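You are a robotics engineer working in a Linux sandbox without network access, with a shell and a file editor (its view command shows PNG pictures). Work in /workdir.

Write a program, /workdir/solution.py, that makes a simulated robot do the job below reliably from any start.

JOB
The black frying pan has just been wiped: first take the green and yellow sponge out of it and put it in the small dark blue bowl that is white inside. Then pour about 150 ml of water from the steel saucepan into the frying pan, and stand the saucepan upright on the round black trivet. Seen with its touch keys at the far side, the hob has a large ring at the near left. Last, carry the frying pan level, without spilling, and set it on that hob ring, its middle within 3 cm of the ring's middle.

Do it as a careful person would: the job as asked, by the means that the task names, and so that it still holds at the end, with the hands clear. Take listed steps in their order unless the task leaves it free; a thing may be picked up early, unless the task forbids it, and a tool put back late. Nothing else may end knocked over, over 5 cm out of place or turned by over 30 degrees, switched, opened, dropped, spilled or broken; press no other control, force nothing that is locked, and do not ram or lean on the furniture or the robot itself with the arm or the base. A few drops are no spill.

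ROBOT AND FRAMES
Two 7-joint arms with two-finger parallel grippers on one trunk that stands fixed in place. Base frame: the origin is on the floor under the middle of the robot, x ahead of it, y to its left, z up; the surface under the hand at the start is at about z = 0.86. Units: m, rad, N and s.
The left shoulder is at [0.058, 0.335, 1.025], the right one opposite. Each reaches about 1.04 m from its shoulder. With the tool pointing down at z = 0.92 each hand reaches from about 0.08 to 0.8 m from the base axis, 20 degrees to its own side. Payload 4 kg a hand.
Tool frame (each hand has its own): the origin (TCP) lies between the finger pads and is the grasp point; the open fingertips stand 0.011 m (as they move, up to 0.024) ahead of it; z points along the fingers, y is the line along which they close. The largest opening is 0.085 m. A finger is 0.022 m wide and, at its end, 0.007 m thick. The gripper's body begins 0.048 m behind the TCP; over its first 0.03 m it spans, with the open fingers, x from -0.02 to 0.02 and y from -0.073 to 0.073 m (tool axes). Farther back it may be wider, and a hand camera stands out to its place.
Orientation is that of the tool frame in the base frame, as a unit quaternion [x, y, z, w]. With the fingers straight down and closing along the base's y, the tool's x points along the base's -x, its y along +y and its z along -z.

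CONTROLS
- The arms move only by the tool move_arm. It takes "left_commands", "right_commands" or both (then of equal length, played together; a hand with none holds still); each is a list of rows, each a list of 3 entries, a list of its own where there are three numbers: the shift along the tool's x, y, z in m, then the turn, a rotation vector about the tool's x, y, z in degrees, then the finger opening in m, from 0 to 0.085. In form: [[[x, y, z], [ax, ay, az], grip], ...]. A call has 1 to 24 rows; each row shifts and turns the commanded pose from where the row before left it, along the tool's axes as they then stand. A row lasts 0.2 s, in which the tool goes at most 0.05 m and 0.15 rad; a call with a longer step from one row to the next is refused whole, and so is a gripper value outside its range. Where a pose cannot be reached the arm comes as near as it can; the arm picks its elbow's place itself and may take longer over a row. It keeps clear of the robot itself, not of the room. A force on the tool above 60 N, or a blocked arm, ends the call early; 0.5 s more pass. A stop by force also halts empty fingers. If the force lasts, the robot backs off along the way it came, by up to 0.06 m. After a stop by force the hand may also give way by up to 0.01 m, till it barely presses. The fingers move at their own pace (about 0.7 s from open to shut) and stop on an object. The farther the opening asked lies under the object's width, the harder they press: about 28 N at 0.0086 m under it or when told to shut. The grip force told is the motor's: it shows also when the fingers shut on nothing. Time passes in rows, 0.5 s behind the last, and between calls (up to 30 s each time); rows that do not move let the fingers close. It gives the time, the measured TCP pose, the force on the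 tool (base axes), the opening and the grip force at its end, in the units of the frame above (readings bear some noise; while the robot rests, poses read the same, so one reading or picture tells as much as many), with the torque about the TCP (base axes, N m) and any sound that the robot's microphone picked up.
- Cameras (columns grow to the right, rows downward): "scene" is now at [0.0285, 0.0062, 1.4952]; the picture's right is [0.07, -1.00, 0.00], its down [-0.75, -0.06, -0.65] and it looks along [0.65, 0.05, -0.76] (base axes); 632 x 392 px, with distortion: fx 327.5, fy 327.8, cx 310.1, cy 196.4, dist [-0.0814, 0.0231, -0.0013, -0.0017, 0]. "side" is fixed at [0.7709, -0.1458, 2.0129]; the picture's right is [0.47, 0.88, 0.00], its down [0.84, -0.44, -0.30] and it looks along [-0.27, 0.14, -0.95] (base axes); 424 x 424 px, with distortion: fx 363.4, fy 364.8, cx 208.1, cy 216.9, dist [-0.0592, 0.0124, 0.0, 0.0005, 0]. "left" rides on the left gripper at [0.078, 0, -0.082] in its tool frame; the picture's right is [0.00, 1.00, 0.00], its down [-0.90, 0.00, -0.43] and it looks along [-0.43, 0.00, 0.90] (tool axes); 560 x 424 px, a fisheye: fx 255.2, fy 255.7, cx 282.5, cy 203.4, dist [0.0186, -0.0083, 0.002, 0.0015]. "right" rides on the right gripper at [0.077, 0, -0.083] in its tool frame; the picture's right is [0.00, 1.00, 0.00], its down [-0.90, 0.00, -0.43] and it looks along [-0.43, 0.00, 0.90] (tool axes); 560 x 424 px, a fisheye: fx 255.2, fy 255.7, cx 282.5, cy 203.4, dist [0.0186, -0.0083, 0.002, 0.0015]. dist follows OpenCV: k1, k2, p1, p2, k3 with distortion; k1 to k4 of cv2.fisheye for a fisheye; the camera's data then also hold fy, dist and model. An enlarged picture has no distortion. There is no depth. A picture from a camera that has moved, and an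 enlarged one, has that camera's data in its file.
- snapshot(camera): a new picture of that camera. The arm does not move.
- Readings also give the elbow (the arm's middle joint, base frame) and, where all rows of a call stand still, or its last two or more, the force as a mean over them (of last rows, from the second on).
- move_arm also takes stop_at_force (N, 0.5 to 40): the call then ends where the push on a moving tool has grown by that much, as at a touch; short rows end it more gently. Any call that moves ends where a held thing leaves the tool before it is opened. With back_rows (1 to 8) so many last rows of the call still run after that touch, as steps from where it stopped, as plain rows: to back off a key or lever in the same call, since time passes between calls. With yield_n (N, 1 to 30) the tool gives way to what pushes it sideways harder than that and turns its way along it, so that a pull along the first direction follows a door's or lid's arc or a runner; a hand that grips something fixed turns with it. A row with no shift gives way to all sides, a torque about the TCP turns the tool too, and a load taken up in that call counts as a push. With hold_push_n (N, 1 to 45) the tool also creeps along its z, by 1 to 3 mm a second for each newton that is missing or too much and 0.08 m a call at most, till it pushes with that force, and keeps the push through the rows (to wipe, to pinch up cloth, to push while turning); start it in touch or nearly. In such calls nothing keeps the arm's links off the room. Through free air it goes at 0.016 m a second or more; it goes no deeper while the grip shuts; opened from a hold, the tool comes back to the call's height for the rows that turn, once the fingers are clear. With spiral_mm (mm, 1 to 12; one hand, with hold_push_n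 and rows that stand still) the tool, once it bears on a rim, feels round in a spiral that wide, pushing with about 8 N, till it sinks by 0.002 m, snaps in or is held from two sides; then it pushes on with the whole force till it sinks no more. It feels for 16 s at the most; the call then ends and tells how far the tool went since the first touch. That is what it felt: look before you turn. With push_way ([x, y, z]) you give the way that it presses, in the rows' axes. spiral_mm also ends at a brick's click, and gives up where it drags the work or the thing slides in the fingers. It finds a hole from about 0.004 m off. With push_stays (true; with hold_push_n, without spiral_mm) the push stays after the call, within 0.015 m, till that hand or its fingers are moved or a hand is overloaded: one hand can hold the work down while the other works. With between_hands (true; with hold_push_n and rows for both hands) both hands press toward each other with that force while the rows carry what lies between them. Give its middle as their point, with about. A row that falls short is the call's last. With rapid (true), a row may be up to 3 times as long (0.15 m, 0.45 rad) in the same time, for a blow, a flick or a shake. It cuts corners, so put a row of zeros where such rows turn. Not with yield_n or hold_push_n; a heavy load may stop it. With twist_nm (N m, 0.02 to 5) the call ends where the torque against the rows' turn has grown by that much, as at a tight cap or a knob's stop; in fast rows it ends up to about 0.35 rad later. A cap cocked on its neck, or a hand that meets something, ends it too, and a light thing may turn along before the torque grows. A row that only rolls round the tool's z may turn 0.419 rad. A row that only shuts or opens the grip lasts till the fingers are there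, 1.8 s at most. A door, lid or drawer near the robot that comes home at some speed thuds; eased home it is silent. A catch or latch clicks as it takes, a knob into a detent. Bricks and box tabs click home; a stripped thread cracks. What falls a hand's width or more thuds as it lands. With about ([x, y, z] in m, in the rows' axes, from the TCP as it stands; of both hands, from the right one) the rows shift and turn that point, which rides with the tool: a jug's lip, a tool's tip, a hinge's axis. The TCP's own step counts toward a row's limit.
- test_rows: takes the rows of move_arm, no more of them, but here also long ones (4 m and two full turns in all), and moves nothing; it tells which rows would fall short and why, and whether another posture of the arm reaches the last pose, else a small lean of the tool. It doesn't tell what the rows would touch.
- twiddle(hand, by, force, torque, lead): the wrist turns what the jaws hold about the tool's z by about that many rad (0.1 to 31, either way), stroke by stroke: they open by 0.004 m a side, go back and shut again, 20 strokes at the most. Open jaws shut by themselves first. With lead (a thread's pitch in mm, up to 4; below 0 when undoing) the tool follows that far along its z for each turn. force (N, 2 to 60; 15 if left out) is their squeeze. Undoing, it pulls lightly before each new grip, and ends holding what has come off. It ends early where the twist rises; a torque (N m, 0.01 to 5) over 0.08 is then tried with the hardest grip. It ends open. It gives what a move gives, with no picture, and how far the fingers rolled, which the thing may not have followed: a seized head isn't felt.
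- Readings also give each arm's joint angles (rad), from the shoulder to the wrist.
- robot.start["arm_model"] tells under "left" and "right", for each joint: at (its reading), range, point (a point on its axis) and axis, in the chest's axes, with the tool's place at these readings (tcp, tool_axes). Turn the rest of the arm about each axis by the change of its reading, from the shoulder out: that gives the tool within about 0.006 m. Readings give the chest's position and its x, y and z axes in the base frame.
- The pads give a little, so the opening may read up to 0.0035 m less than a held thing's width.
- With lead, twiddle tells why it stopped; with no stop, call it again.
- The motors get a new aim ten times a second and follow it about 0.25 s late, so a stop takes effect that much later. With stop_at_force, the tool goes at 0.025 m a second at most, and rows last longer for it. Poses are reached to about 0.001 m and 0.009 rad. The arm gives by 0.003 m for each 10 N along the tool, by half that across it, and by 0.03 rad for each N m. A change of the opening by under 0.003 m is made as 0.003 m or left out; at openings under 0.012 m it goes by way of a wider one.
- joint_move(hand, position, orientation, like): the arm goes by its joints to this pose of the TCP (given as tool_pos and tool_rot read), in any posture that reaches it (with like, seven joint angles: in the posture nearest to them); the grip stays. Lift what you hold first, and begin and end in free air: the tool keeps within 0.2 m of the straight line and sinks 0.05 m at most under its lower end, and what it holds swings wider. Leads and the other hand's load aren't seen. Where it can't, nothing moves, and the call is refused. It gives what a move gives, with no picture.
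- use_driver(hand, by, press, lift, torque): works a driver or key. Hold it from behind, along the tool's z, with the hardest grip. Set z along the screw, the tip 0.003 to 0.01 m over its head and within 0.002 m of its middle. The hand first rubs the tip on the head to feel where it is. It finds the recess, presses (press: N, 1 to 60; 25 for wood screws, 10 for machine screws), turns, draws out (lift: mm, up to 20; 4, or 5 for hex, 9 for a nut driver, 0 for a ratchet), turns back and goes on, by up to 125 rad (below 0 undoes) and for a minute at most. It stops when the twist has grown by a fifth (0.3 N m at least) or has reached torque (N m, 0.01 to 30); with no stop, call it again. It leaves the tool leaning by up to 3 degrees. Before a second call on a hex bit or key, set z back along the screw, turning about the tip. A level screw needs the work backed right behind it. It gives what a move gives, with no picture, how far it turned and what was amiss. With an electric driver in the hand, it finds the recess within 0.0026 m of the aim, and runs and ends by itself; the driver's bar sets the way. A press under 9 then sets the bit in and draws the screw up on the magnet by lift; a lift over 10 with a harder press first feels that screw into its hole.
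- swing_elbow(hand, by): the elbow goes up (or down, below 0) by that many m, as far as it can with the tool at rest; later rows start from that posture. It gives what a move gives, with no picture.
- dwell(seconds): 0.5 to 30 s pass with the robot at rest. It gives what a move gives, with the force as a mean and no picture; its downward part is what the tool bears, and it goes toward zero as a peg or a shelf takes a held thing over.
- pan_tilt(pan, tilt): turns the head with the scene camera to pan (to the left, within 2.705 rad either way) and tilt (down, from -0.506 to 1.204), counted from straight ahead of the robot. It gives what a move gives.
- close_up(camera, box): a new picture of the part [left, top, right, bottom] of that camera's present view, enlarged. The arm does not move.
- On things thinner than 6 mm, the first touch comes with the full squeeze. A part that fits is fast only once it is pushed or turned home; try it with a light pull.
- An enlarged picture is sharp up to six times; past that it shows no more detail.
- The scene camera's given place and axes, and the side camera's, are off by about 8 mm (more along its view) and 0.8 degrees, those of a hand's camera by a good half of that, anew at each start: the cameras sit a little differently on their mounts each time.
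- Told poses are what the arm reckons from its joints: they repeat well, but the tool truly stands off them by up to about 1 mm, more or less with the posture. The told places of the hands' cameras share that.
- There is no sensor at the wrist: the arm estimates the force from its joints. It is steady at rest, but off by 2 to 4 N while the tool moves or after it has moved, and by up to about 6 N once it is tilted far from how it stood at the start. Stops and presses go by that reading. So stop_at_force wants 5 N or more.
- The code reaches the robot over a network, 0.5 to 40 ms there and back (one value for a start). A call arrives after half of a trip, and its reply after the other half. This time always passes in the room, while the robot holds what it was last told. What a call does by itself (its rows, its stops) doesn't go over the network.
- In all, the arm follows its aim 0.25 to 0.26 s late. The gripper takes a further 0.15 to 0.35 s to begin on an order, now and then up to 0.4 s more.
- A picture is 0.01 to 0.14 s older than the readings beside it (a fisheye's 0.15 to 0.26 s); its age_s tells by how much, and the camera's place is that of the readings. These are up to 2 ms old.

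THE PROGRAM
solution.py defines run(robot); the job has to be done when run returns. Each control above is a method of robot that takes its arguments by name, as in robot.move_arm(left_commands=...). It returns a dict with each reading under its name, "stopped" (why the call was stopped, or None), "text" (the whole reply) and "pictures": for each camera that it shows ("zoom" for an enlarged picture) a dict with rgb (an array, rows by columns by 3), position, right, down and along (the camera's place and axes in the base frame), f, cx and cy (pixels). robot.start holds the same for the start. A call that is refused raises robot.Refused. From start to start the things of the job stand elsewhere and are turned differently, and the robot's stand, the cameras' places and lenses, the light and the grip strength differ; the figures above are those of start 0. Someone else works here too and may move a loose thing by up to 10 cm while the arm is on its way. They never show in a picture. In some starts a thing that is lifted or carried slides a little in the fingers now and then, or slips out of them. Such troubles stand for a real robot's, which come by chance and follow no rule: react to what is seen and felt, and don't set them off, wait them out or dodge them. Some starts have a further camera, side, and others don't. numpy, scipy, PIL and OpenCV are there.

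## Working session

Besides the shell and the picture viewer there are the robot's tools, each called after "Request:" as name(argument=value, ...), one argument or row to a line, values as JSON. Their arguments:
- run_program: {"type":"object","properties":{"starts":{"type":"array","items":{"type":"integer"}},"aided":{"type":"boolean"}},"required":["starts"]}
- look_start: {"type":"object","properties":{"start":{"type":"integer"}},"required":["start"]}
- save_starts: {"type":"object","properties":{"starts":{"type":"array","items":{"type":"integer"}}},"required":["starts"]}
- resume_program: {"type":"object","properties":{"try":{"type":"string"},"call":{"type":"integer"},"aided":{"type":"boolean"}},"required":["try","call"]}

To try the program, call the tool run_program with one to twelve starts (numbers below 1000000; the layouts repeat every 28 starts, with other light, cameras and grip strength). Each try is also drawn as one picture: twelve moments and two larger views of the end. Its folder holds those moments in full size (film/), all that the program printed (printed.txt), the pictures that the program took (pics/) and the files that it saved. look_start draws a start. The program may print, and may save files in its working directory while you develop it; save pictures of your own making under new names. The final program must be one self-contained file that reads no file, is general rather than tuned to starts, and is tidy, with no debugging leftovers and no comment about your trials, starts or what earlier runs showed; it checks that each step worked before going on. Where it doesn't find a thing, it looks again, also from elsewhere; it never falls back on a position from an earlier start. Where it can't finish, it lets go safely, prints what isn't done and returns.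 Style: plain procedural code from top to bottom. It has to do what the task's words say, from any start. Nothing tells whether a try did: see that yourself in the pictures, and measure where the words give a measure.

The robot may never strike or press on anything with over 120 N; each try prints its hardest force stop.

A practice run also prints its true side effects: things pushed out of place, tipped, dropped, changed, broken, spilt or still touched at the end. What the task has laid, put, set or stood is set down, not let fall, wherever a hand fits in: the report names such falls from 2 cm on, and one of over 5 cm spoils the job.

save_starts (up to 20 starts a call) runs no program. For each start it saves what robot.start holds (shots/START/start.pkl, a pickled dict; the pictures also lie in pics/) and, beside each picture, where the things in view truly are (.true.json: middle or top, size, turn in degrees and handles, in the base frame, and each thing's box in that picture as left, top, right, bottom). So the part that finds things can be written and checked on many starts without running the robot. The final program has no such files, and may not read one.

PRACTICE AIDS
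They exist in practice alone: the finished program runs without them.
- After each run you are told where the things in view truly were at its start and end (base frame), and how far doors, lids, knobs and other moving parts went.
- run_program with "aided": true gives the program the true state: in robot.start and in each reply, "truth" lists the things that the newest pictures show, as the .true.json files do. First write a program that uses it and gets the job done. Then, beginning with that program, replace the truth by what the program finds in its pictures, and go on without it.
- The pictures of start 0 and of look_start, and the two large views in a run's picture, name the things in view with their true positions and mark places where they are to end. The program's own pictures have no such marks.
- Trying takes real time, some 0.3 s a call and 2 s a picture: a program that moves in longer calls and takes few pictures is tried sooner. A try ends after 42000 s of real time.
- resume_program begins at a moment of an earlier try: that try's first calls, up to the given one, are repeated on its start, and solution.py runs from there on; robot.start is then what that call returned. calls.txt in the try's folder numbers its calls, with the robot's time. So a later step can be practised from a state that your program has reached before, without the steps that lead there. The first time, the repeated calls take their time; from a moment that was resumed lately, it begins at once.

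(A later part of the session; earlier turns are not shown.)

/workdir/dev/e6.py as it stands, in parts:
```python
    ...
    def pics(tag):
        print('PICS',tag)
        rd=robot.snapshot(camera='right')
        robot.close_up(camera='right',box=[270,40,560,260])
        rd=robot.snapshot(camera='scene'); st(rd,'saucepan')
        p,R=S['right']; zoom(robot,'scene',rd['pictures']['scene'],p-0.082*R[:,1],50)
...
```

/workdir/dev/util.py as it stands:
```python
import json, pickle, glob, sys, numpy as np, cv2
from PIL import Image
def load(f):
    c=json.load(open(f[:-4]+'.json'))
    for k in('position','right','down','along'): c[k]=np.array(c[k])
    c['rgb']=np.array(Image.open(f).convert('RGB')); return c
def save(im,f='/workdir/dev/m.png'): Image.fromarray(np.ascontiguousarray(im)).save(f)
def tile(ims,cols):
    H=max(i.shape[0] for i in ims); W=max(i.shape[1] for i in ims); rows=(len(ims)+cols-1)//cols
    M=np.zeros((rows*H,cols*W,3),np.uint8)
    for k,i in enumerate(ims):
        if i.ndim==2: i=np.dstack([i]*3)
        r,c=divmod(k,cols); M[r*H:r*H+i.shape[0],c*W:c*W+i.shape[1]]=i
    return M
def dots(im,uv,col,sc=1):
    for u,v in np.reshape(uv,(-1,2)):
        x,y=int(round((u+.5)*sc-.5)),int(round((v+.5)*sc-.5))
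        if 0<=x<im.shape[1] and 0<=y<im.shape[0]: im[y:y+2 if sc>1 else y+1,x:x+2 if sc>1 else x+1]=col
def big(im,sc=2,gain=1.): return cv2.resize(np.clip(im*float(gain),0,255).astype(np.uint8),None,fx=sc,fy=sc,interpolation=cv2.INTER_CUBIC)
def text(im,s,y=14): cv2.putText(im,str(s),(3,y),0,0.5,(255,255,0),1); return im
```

View /workdir/runs/016_start29/film.png

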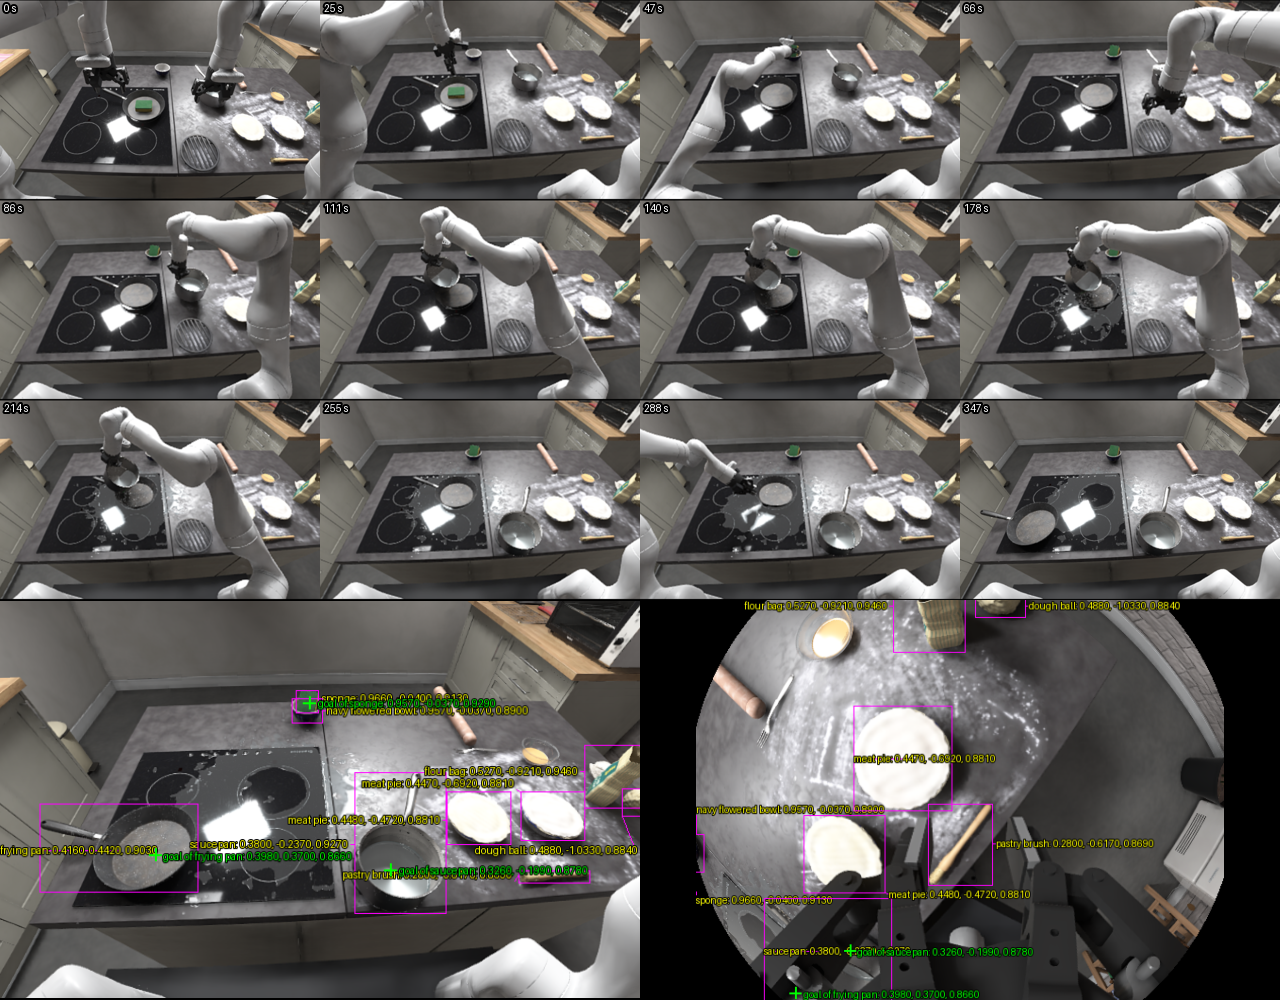

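```bash
cd /workdir; for d in runs/0*; do echo $d $(stat -c %y $d/solution.py | cut -c9-19) $(stat -c %y $d/printed.txt | cut -c9-19) $(tail -1 $d/calls.txt); done; cat > dev/pics.py <<'E'
import sys,pickle; sys.path.insert(0,'/workdir/dev')
from util import *
# pics.py cols scale run:i,j,k ...
ims=[]
for a in sys.argv[3:]:
    run,idx=a.split(':'); L=pickle.load(open(glob.glob(f'/workdir/runs/{run}/log.pkl')[0],'rb'))
    for i in map(int,idx.split(',')):
        rgb=L[i]['cam']['rgb']
        if rgb.ndim==1: rgb=cv2.imdecode(rgb,1)
        ims.append(text(big(rgb,float(sys.argv[2]),1.2),f'{run} #{i}'))
save(tile(ims,int(sys.argv[1])))
E
python3 dev/pics.py 3 1.1 016_start29:12,14,16,17,19,20,21,22,27
```

```text
runs/003_start0 03 03:20:53 03 03:21:12 13 18.8 s dwell
runs/004_start0 03 03:24:10 03 03:24:56 30 42.6 s snapshot
runs/005_start0 03 03:26:03 03 03:27:01 26 39.8 s snapshot
runs/006_start0 03 03:28:40 03 03:30:32 30 69.9 s snapshot
runs/007_start0 03 03:34:54 03 04:59:47 206 294.1 s close_up
runs/008_start0 03 05:25:31 03 09:11:49 151 227.1 s snapshot
runs/009_start0 03 09:31:52 03 09:34:34 49 93.8 s move_arm
runs/010_start0 03 09:36:15 03 11:03:38 81 139.4 s close_up
runs/011_start0 03 11:12:40 03 11:57:34 83 137.1 s close_up
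runs/012_start0 03 12:11:30 03 13:02:24 77 162.1 s close_up
runs/013_start1 03 13:10:14 03 13:10:27 6 17.2 s close_up
runs/013_start10 03 13:10:36 03 13:10:49 6 17.2 s close_up
runs/013_start3 03 13:10:13 03 13:10:28 6 17.5 s close_up
runs/013_start4 03 13:10:13 03 13:10:26 6 16.0 s close_up
runs/013_start7 03 13:10:14 03 13:10:27 6 17.0 s close_up
runs/013_start9 03 13:10:14 03 13:10:27 6 17.2 s close_up
runs/014_start29 03 13:29:00 03 13:35:03 108 276.9 s joint_move
runs/014_start32 03 13:29:00 03 13:35:03 77 189.9 s joint_move
runs/015_start29 03 13:39:14 03 14:16:16 169 388.2 s joint_move
runs/015_start32 03 13:39:15 03 14:01:45 71 177.0 s move_arm
runs/016_start29 03 14:29:34 03 16:11:14 143 347.1 s joint_move
runs/016_start32 03 14:29:35 03 16:49:23 158 413.9 s joint_move
```

View /workdir/dev/m.png

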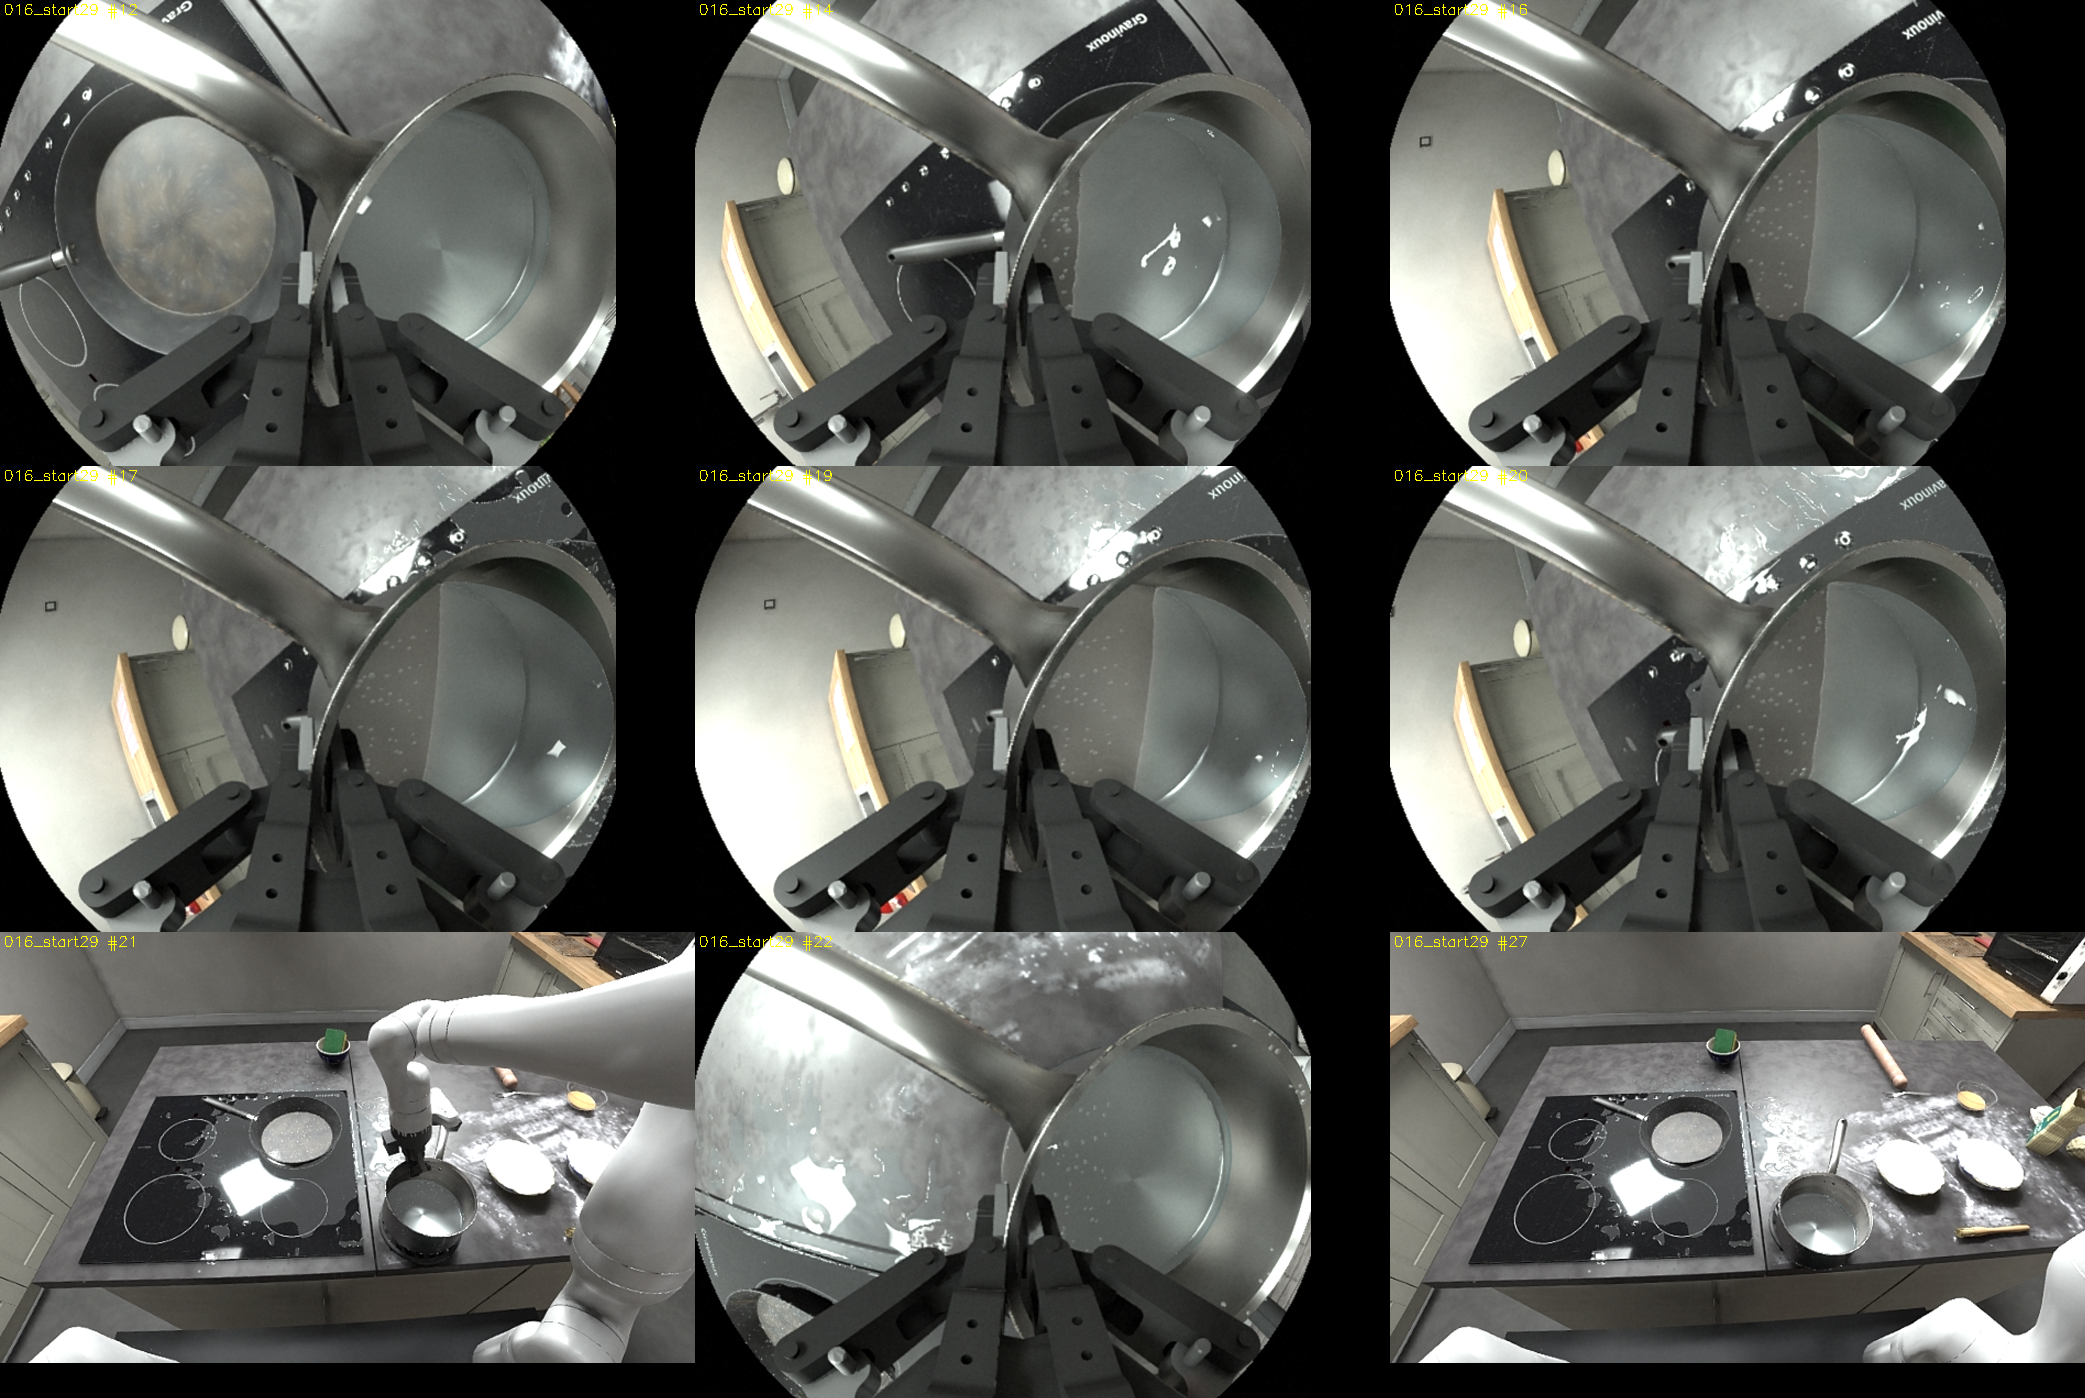

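```bash
cd /workdir; for r in 007 008 010 011 012; do echo == $r; ls runs/${r}_start0 | tr '\n' ' '; ls runs/${r}_start0/pics runs/${r}_start0/film 2>/dev/null | wc -l; wc -l runs/${r}_start0/printed.txt; done; for f in e6 e7 e8; do echo "=== $f"; cat dev/$f.py; done; cat runs/012_start0/printed.txt | cut -c1-200; diff runs/011_start0/solution.py runs/012_start0/solution.py
```

```text
== 007
calls.txt film.png printed.txt solution.py 0
119 runs/007_start0/printed.txt
== 008
calls.txt film.png printed.txt solution.py 0
122 runs/008_start0/printed.txt
== 010
calls.txt film.png printed.txt solution.py 0
27 runs/010_start0/printed.txt
== 011
calls.txt film.png printed.txt solution.py 0
15 runs/011_start0/printed.txt
== 012
calls.txt film.png printed.txt solution.py 0
9 runs/012_start0/printed.txt
=== e6
def run(robot):
    S['rd']=robot.start
    for h in('left','right'): S[h]=pose(robot.start,h)
    spot=np.array([0.46,0.06,0])
    p,Rf=S['left']
    line(robot,'left',p-[0,0,0.014],Rf,0.0,8)
    line(robot,'left',*S['left'],0.035,5)
    line(robot,'left',p-0.12*Rf[:,2],Rf,0.035,10)
    line(robot,'left',[0.4,0.4,1.12],Rf,0.085,10)
    c=np.array([0.59,-0.22,0.86]); phi=-55
    G=(np.array([0.082,0,0.068]),frame([0,0,-1],[1,0,0]))
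    def tool(c,Ro): return c+Ro@G[0],Ro@G[1]
    g,R=tool(c,Rz(phi))
    jm(robot,'right',g+[0,0,0.13],R)
    robot.snapshot(camera='right')
    line(robot,'right',g,R,0.04,12)
    line(robot,'right',g,R,0.0,5)
    def pics(tag):
        print('PICS',tag)
        rd=robot.snapshot(camera='right')
        robot.close_up(camera='right',box=[270,40,560,260])
        rd=robot.snapshot(camera='scene'); st(rd,'saucepan')
        p,R=S['right']; zoom(robot,'scene',rd['pictures']['scene'],p-0.082*R[:,1],50)
    pics('standing')
    line(robot,'right',g+[0,0,0.08],R,0.0,20)
    HEEL=np.array([-0.082,0,0]); phi=-15
    def pour(th,z):
        Ro=Rz(phi)@Ry(-th); heel=spot+(0.04-0.11*max(0,1-th/30))*U(phi)+[0,0,z]
        return tool(heel-Ro@HEEL,Ro)
    line(robot,'right',*pour(0,0.94),0.0,24); robot.dwell(seconds=3); pics('up')
    glide(robot,'right',lambda s:pour(30*s,0.94),0.0,20)
    glide(robot,'right',lambda s:pour(30+8*s,0.94-0.055*s),0.0,12); robot.dwell(seconds=2); pics('38')
    glide(robot,'right',lambda s:pour(38+12*s,0.885),0.0,24); robot.dwell(seconds=2); pics('50')
    robot.dwell(seconds=4)
    glide(robot,'right',lambda s:pour(50-12*s,0.885),0.0,10); robot.dwell(seconds=2); pics('38b')
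    glide(robot,'right',lambda s:pour(38-8*s,0.885+0.055*s),0.0,12)
    glide(robot,'right',lambda s:pour(30-30*s,0.94),0.0,20); robot.dwell(seconds=3); pics('up b')
=== e7
def run(robot):
    S['rd']=robot.start
    for h in('left','right'): S[h]=pose(robot.start,h)
    spot=np.array([0.46,0.06,0])
    R=frame([0,-0.64,-0.77],[1,0,0])
    jm(robot,'left',[0.43,0.3,1.08],R)
    line(robot,'left',[0.43,0.25,0.965],R,0.085,10)
    G=(np.array([0.082,0,0.068]),frame([0,0,-1],[1,0,0]))
    def tool(c,Ro): return c+Ro@G[0],Ro@G[1]
    HEEL=np.array([-0.082,0,0]); phi=-15
    def pour(th,z):
        Ro=Rz(phi)@Ry(-th); heel=spot+(0.04-0.11*max(0,1-th/30))*U(phi)+[0,0,z]
        return tool(heel-Ro@HEEL,Ro)
    cam=robot.snapshot(camera='left')['pictures']['left']
    th=38
    while th<51:
        glide(robot,'right',lambda s:pour(th+s,0.885),0.0,2); th+=1
        if th>=42: zoom(robot,'left',cam,spot+[0,0,0.91],130)
=== e8
RATE=0.2; Z=0.885; OFF=0.04
def lin(robot,hand,f,grip,n):
    p0,R0=S[hand]; rows=[]
    for i in range(1,n+1):
        p,R=f(i/n); rows.append([(R0.T@(p-p0)).tolist(),Rot.from_matrix(R0.T@R).as_rotvec(degrees=True).tolist(),grip]); p0,R0=p,R
    S[hand]=(p0,R0); rd=robot.move_arm(**{hand+'_commands':rows}); return rd
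def run(robot):
    S['rd']=robot.start
    for h in('left','right'): S[h]=pose(robot.start,h)
    spot=np.array([0.46,0.06,0])
    G=(np.array([0.082,0,0.068]),frame([0,0,-1],[1,0,0]))
    def tool(c,Ro): return c+Ro@G[0],Ro@G[1]
    HEEL=np.array([-0.082,0,0]); phi=-15
    def pour(th,z=Z):
        Ro=Rz(phi)@Ry(-th); heel=spot+OFF*U(phi)+[0,0,z]
        return tool(heel-Ro@HEEL,Ro)
    cam=robot.snapshot(camera='scene')['pictures']['scene']
    line(robot,'right',*pour(41),0.0,16)
    th=41
    while th<49:
        rd=lin(robot,'right',lambda s:pour(th+s),0.0,int(5/RATE)-2); th+=1
        print(th,rd['time_s'],rd['right_wrist_force'])
        zoom(robot,'scene',cam,spot+[0,0,0.92],85)
    robot.dwell(seconds=6)
    zoom(robot,'scene',cam,spot+[0,0,0.92],85)
right 114.4 None [0.5749 0.029  1.0434] err [-0.0002 -0.0002 -0.0005] [0.12 0.34 0.19] [-0.3, 0.4, -13.3] 0.004 [0.899, 0.56, -0.014, 1.342, 0.764, 1.061, 0.075]
42 119.5 [-1.3, -2.4, -11.1]
43 124.7 [-0.2, -0.4, -13.2]
44 129.8 [-0.5, -0.3, -11.6]
45 135.0 [-0.2, -0.2, -11.0]
46 140.1 [-0.6, -0.2, -10.5]
47 145.3 [0.6, -0.2, -10.9]
48 150.4 [-0.9, 0.0, -12.6]
49 155.6 [-1.0, -0.1, -10.4]
121a122,127
> RATE=0.2; Z=0.885; OFF=0.04
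> def lin(robot,hand,f,grip,n):
>     p0,R0=S[hand]; rows=[]
>     for i in range(1,n+1):
>         p,R=f(i/n); rows.append([(R0.T@(p-p0)).tolist(),Rot.from_matrix(R0.T@R).as_rotvec(degrees=True).tolist(),grip]); p0,R0=p,R
>     S[hand]=(p0,R0); rd=robot.move_arm(**{hand+'_commands':rows}); return rd
126,128d131
<     R=frame([0,-0.64,-0.77],[1,0,0])
<     jm(robot,'left',[0.43,0.3,1.08],R)
<     line(robot,'left',[0.43,0.25,0.965],R,0.085,10)
132,133c135,136
<     def pour(th,z):
<         Ro=Rz(phi)@Ry(-th); heel=spot+(0.04-0.11*max(0,1-th/30))*U(phi)+[0,0,z]
---
>     def pour(th,z=Z):
>         Ro=Rz(phi)@Ry(-th); heel=spot+OFF*U(phi)+[0,0,z]
135,139c138,146
<     cam=robot.snapshot(camera='left')['pictures']['left']
<     th=38
<     while th<51:
<         glide(robot,'right',lambda s:pour(th+s,0.885),0.0,2); th+=1
<         if th>=42: zoom(robot,'left',cam,spot+[0,0,0.91],130)
---
>     cam=robot.snapshot(camera='scene')['pictures']['scene']
>     line(robot,'right',*pour(41),0.0,16)
>     th=41
>     while th<49:
>         rd=lin(robot,'right',lambda s:pour(th+s),0.0,int(5/RATE)-2); th+=1
>         print(th,rd['time_s'],rd['right_wrist_force'])
>         zoom(robot,'scene',cam,spot+[0,0,0.92],85)
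>     robot.dwell(seconds=6)
>     zoom(robot,'scene',cam,spot+[0,0,0.92],85)
```

View /workdir/runs/012_start0/film.png

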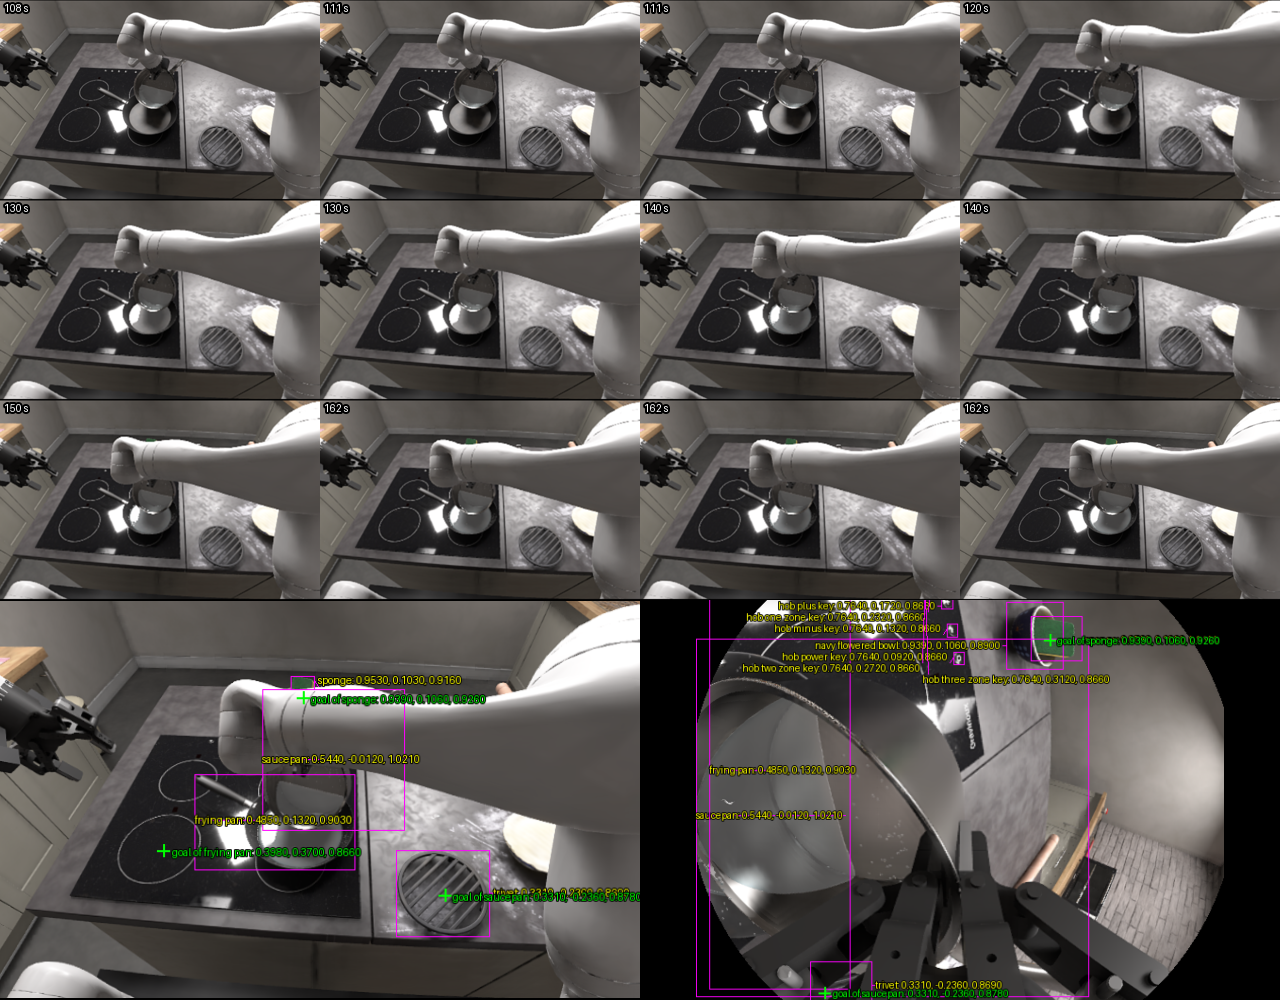

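View /workdir/runs/010_start0/film.png

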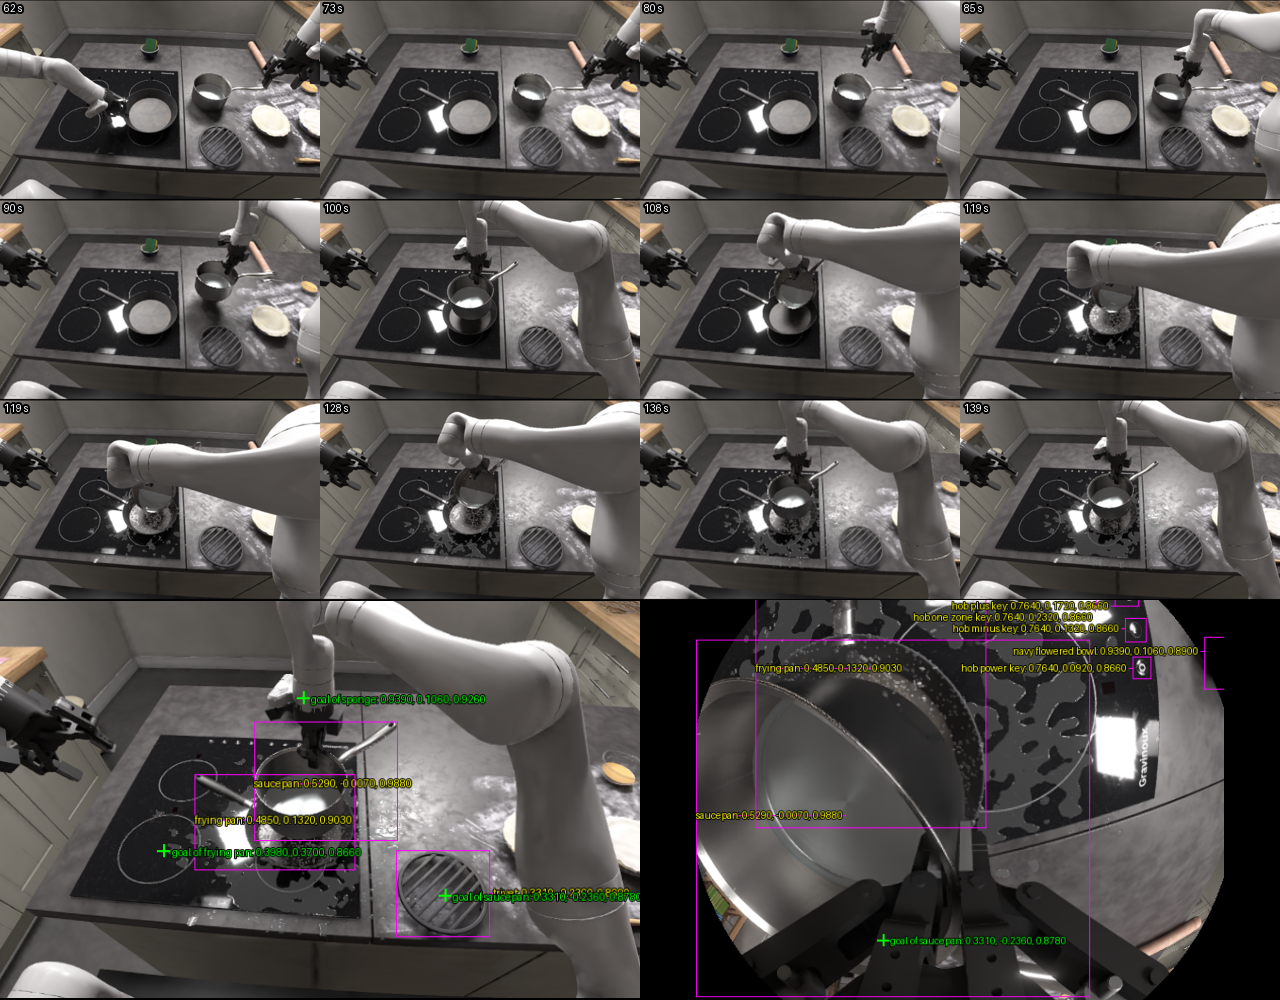

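View /workdir/runs/016_start32/film.png

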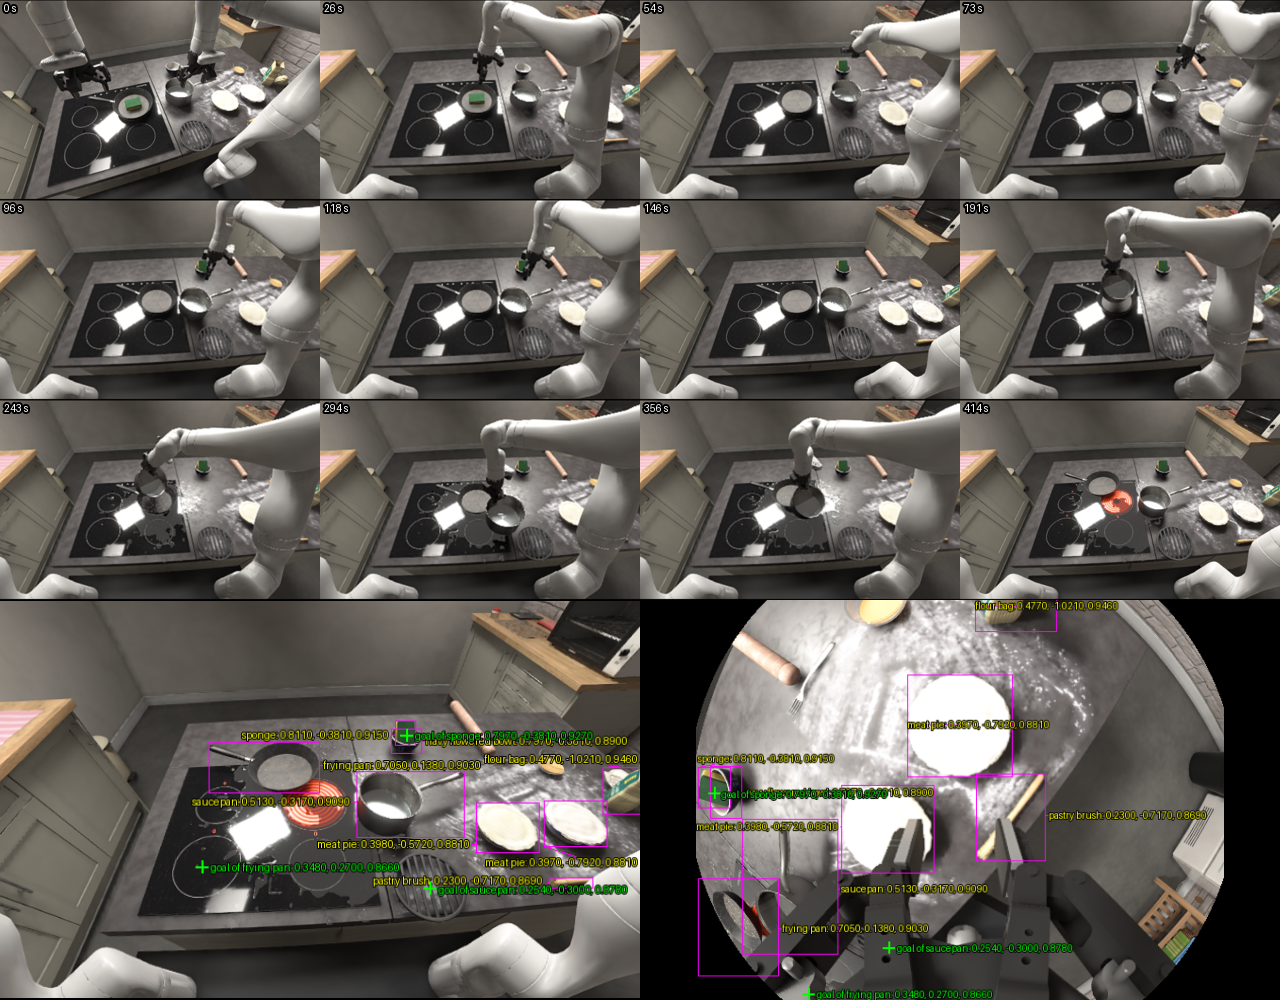

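View /workdir/runs/008_start0/film.png

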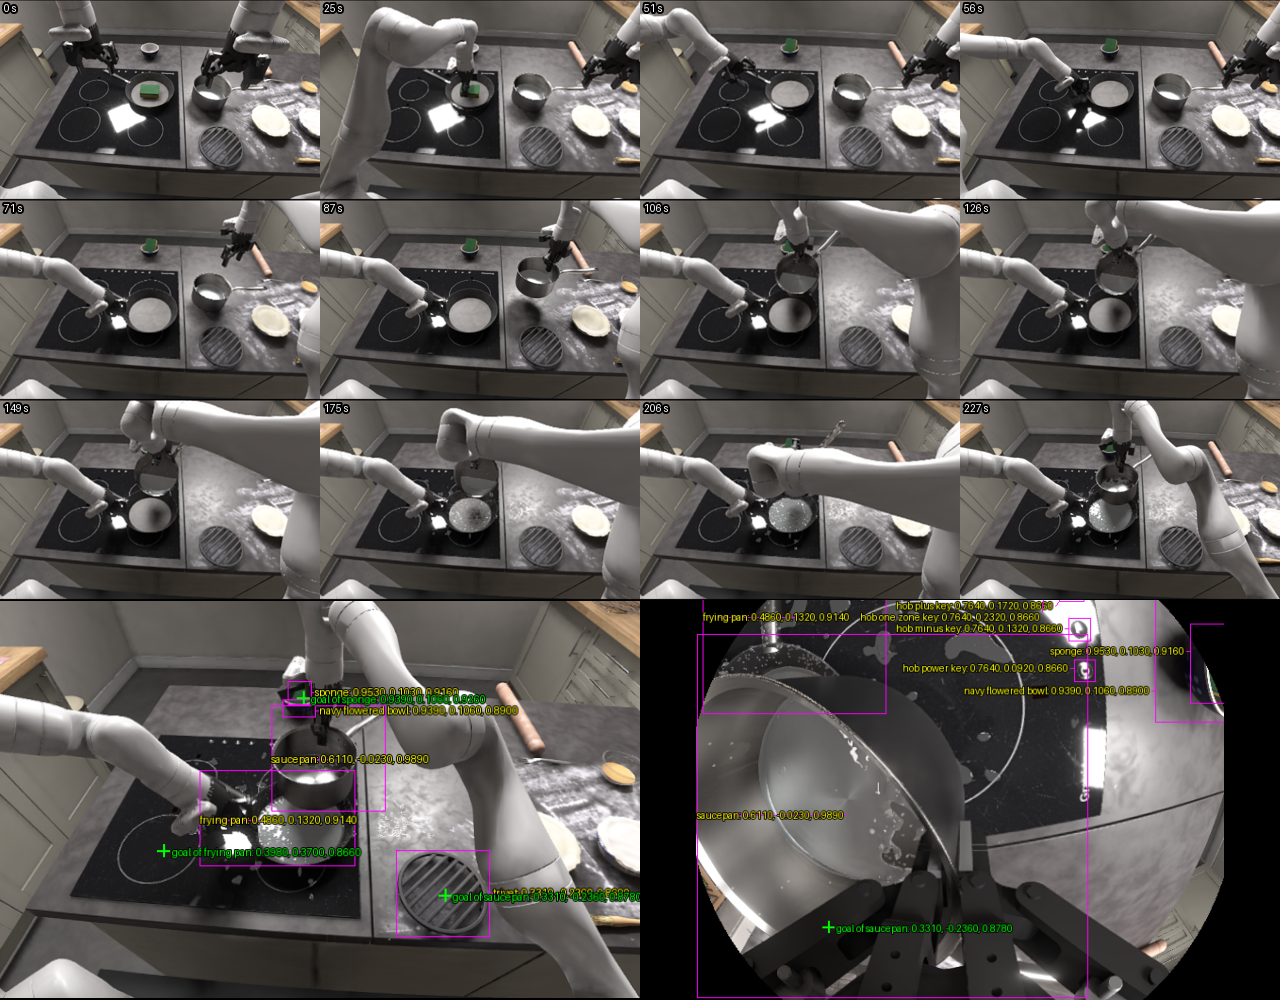

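```bash
cd /workdir; sed -n '/^def run/,$p' runs/008_start0/solution.py; echo =====; sed -n '/^def run/,$p' runs/007_start0/solution.py; find runs -name '*.png' | head -40
```

```text
def run(robot):
    S['rd']=robot.start
    for h in('left','right'): S[h]=pose(robot.start,h)
    fp=np.array([0.596,0.075,0])
    u=U(105); z=-np.cos(np.radians(32))*UP-np.sin(np.radians(32))*u
    Rf=frame(z,u); gf=fp+0.113*u+[0,0,0.899]
    st(robot.snapshot(camera='scene'),'frying pan')
    line(robot,'left',gf,Rf,0.035,12)
    st(robot.snapshot(camera='scene'),'frying pan')
    line(robot,'left',gf,Rf,0.0,5)
    st(robot.snapshot(camera='scene'),'frying pan')
    line(robot,'left',gf+[0,0,0.015],Rf,0.0,8)
    st(robot.snapshot(camera='scene'),'frying pan')
    spot=np.array([0.46,0.06,0])
    line(robot,'left',gf+spot-fp+[0,0,0.015],Rf,0.0,16)
    st(robot.snapshot(camera='scene'),'frying pan')
    def lm(tag):
        rd=robot.dwell(seconds=1); print('  L',tag,rd['time_s'],rd['left_mean force'],rd['left_moment'],rd['left_joint angles'],rd['left_tool_pos'],rd['right_mean force']); return rd['left_mean force'][2]
    lm('a'); lm('b')
    c=np.array([0.59,-0.22,0.86]); phi=-55
    G=(np.array([0.082,0,0.068]),frame([0,0,-1],[1,0,0]))
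    def tool(c,Ro): return c+Ro@G[0],Ro@G[1]
    g,R=tool(c,Rz(phi))
    jm(robot,'right',g+[0,0,0.13],R); lm('jm')
    line(robot,'right',g,R,0.04,12); lm('down')
    line(robot,'right',g,R,0.0,5); lm('shut')
    line(robot,'right',g+[0,0,0.1],R,0.0,20); lm('lift')
    st(robot.snapshot(camera='scene'),'saucepan')
    LIP=np.array([-0.089,0,0.09]); phi=-10
    def pour(th):
        Ro=Rz(phi)@Ry(-th); lip=spot+[0,-0.01,0.94+0.09*np.cos(np.radians(th))]
        return tool(lip-Ro@LIP,Ro)
    line(robot,'right',*pour(0),0.0,24); lm('over')
    glide(robot,'right',lambda s:pour(25*s),0.0,20)
    f0=lm('25')
    look(robot,'saucepan',spot+[0,0,1.0],'left',90)
    th=25
    while th<66:
        glide(robot,'right',lambda s:pour(th+2*s),0.0,3); th+=2
        for i in range(3): lm(th)
        if th>48: rd=robot.snapshot(camera='left'); st(rd,'saucepan')
    glide(robot,'right',lambda s:pour(th*(1-s)),0.0,24); lm('back')
    look(robot,'frying pan',spot+[0,0,0.9],'left')
=====
def run(robot):
    S['rd']=robot.start
    for h in('left','right'): S[h]=pose(robot.start,h)
    fp=np.array([0.596,0.075,0]); bowl=np.array([0.939,0.106,0])
    line(robot,'right',[0.4,-0.35,1.15],DOWN,0.085,12)
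    R=Rz(180+90)@DOWN  # camera at +y
    g=fp+[0,0.015,0.893]
    jm(robot,'left',g+[0,0,0.13],R)
    robot.snapshot(camera='left')
    line(robot,'left',g,R,0.085,12)
    line(robot,'left',g,R,0.048,4); print(S['rd']['left_grasp_force'])
    line(robot,'left',g+[0,0,0.13],R,0.048,12)
    look(robot,'sponge',g+[0,0,0.13],'left')
    az=np.degrees(np.arctan2(bowl[1]-0.335,bowl[0]-0.058)); b=55
    R=Rz(az+180)@Ry(b)@DOWN
    t=bowl+0.012*U(az)+[0,0,0.935]
    line(robot,'left',t+[0,0,0.1]-0.03*U(az),R,0.048,24)
    robot.snapshot(camera='left')
    line(robot,'left',t+[0,0,0.03],R,0.048,10)
    look(robot,'sponge',t,'left',40)
    line(robot,'left',t,R,0.048,8)
    look(robot,'sponge',t,'left',40)
    line(robot,'left',t,R,0.075,4)
    line(robot,'left',t-0.08*R[:,2]+[0,0,0.03],R,0.075,10)
    look(robot,'sponge',t,'left',40)
    # frying pan
    u=U(105); z=-np.cos(np.radians(32))*UP-np.sin(np.radians(32))*u
    Rf=frame(z,u); gf=fp+0.113*u+[0,0,0.899]
    jm(robot,'left',gf-0.12*z,Rf)
    line(robot,'left',gf,Rf,0.035,12)
    line(robot,'left',gf,Rf,0.0,5)
    line(robot,'left',gf+[0,0,0.015],Rf,0.0,8)
    look(robot,'frying pan',gf)
    # saucepan
    c=np.array([0.59,-0.22,0.86]); phi=-55
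    G=(np.array([0.082,0,0.068]),frame([0,0,-1],[1,0,0]))
    def tool(c,Ro): return c+Ro@G[0],Ro@G[1]
    g,R=tool(c,Rz(phi))
    jm(robot,'right',g+[0,0,0.13],R)
    robot.snapshot(camera='right')
    line(robot,'right',g,R,0.04,12)
    line(robot,'right',g,R,0.0,5)
    line(robot,'right',g+[0,0,0.1],R,0.0,20)
    look(robot,'saucepan',g+[0,0,0.1])
    mean(robot,'right')
    for i in range(3): line(robot,'right',*S['right'],0.0,2)
    LIP=np.array([-0.089,0,0.09]); phi=20
    def pour(th):
        Ro=Rz(phi)@Ry(-th); lip=fp+[0,-0.015,0.94+0.09*np.cos(np.radians(th))]
        return tool(lip-Ro@LIP,Ro)
    line(robot,'right',*pour(0),0.0,24)
    mean(robot,'right'); mean(robot,'left')
    glide(robot,'right',lambda s:pour(25*s),0.0,20)
    f0=mean(robot,'left')['left_mean force'][2]
    look(robot,'saucepan',fp+[0,0,1.0],'right',90)
    th=25; n=0
    while th<80:
        glide(robot,'right',lambda s:pour(th+2*s),0.0,3); th+=2
        out=[]
        for i in range(3):
            rd=robot.dwell(seconds=1); out.append((f0-rd['left_mean force'][2])*102)
        print('th',th,np.round(out),rd['left_mean force'],rd['left_moment'],rd['right_mean force'],rd.get('sound'))
        if out[-1]>20: look(robot,'saucepan',fp+[0,0,1.0],None,90)
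        if out[-1]>135: break
    glide(robot,'right',lambda s:pour(th*(1-s)),0.0,24)
    mean(robot,'right'); print((f0-mean(robot,'left')['left_mean force'][2])*102)
    look(robot,'frying pan',fp+[0,0,0.9],'left')
    t=np.array([0.331,-0.236,0.878]); g,R=tool(t,Rz(-20))
    line(robot,'right',g+[0,0,0.06],R,0.0,24)
    line(robot,'right',g-[0,0,0.003],R,0.0,12,stop_at_force=14)
    line(robot,'right',*S['right'],0.04,5)
    line(robot,'right',g+[0,0,0.15],R,0.04,12)
    look(robot,'saucepan',t,'right')
    d=np.array([0.398,0.37,0])-fp
    line(robot,'left',gf+d+[0,0,0.02],Rf,0.0,24)
    look(robot,'frying pan',gf+d)
    line(robot,'left',gf+d-[0,0,0.002],Rf,0.0,8,stop_at_force=12)
    line(robot,'left',*S['left'],0.035,5)
    line(robot,'left',gf+d-0.12*z,Rf,0.035,12)
    look(robot,'frying pan',gf+d)
runs/013_start10/film.png
runs/008_start0/film.png
runs/013_start4/film.png
runs/003_start0/film.png
runs/015_start32/film.png
runs/016_start32/film.png
runs/013_start3/film.png
runs/014_start29/film.png
runs/006_start0/film.png
runs/013_start7/film.png
runs/014_start32/film.png
runs/009_start0/film.png
runs/011_start0/film.png
runs/012_start0/film.png
runs/007_start0/film.png
runs/015_start29/film.png
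runs/016_start29/film.png
runs/010_start0/film.png
runs/004_start0/film.png
runs/013_start9/film.png
runs/013_start1/film.png
runs/005_start0/film.png
```

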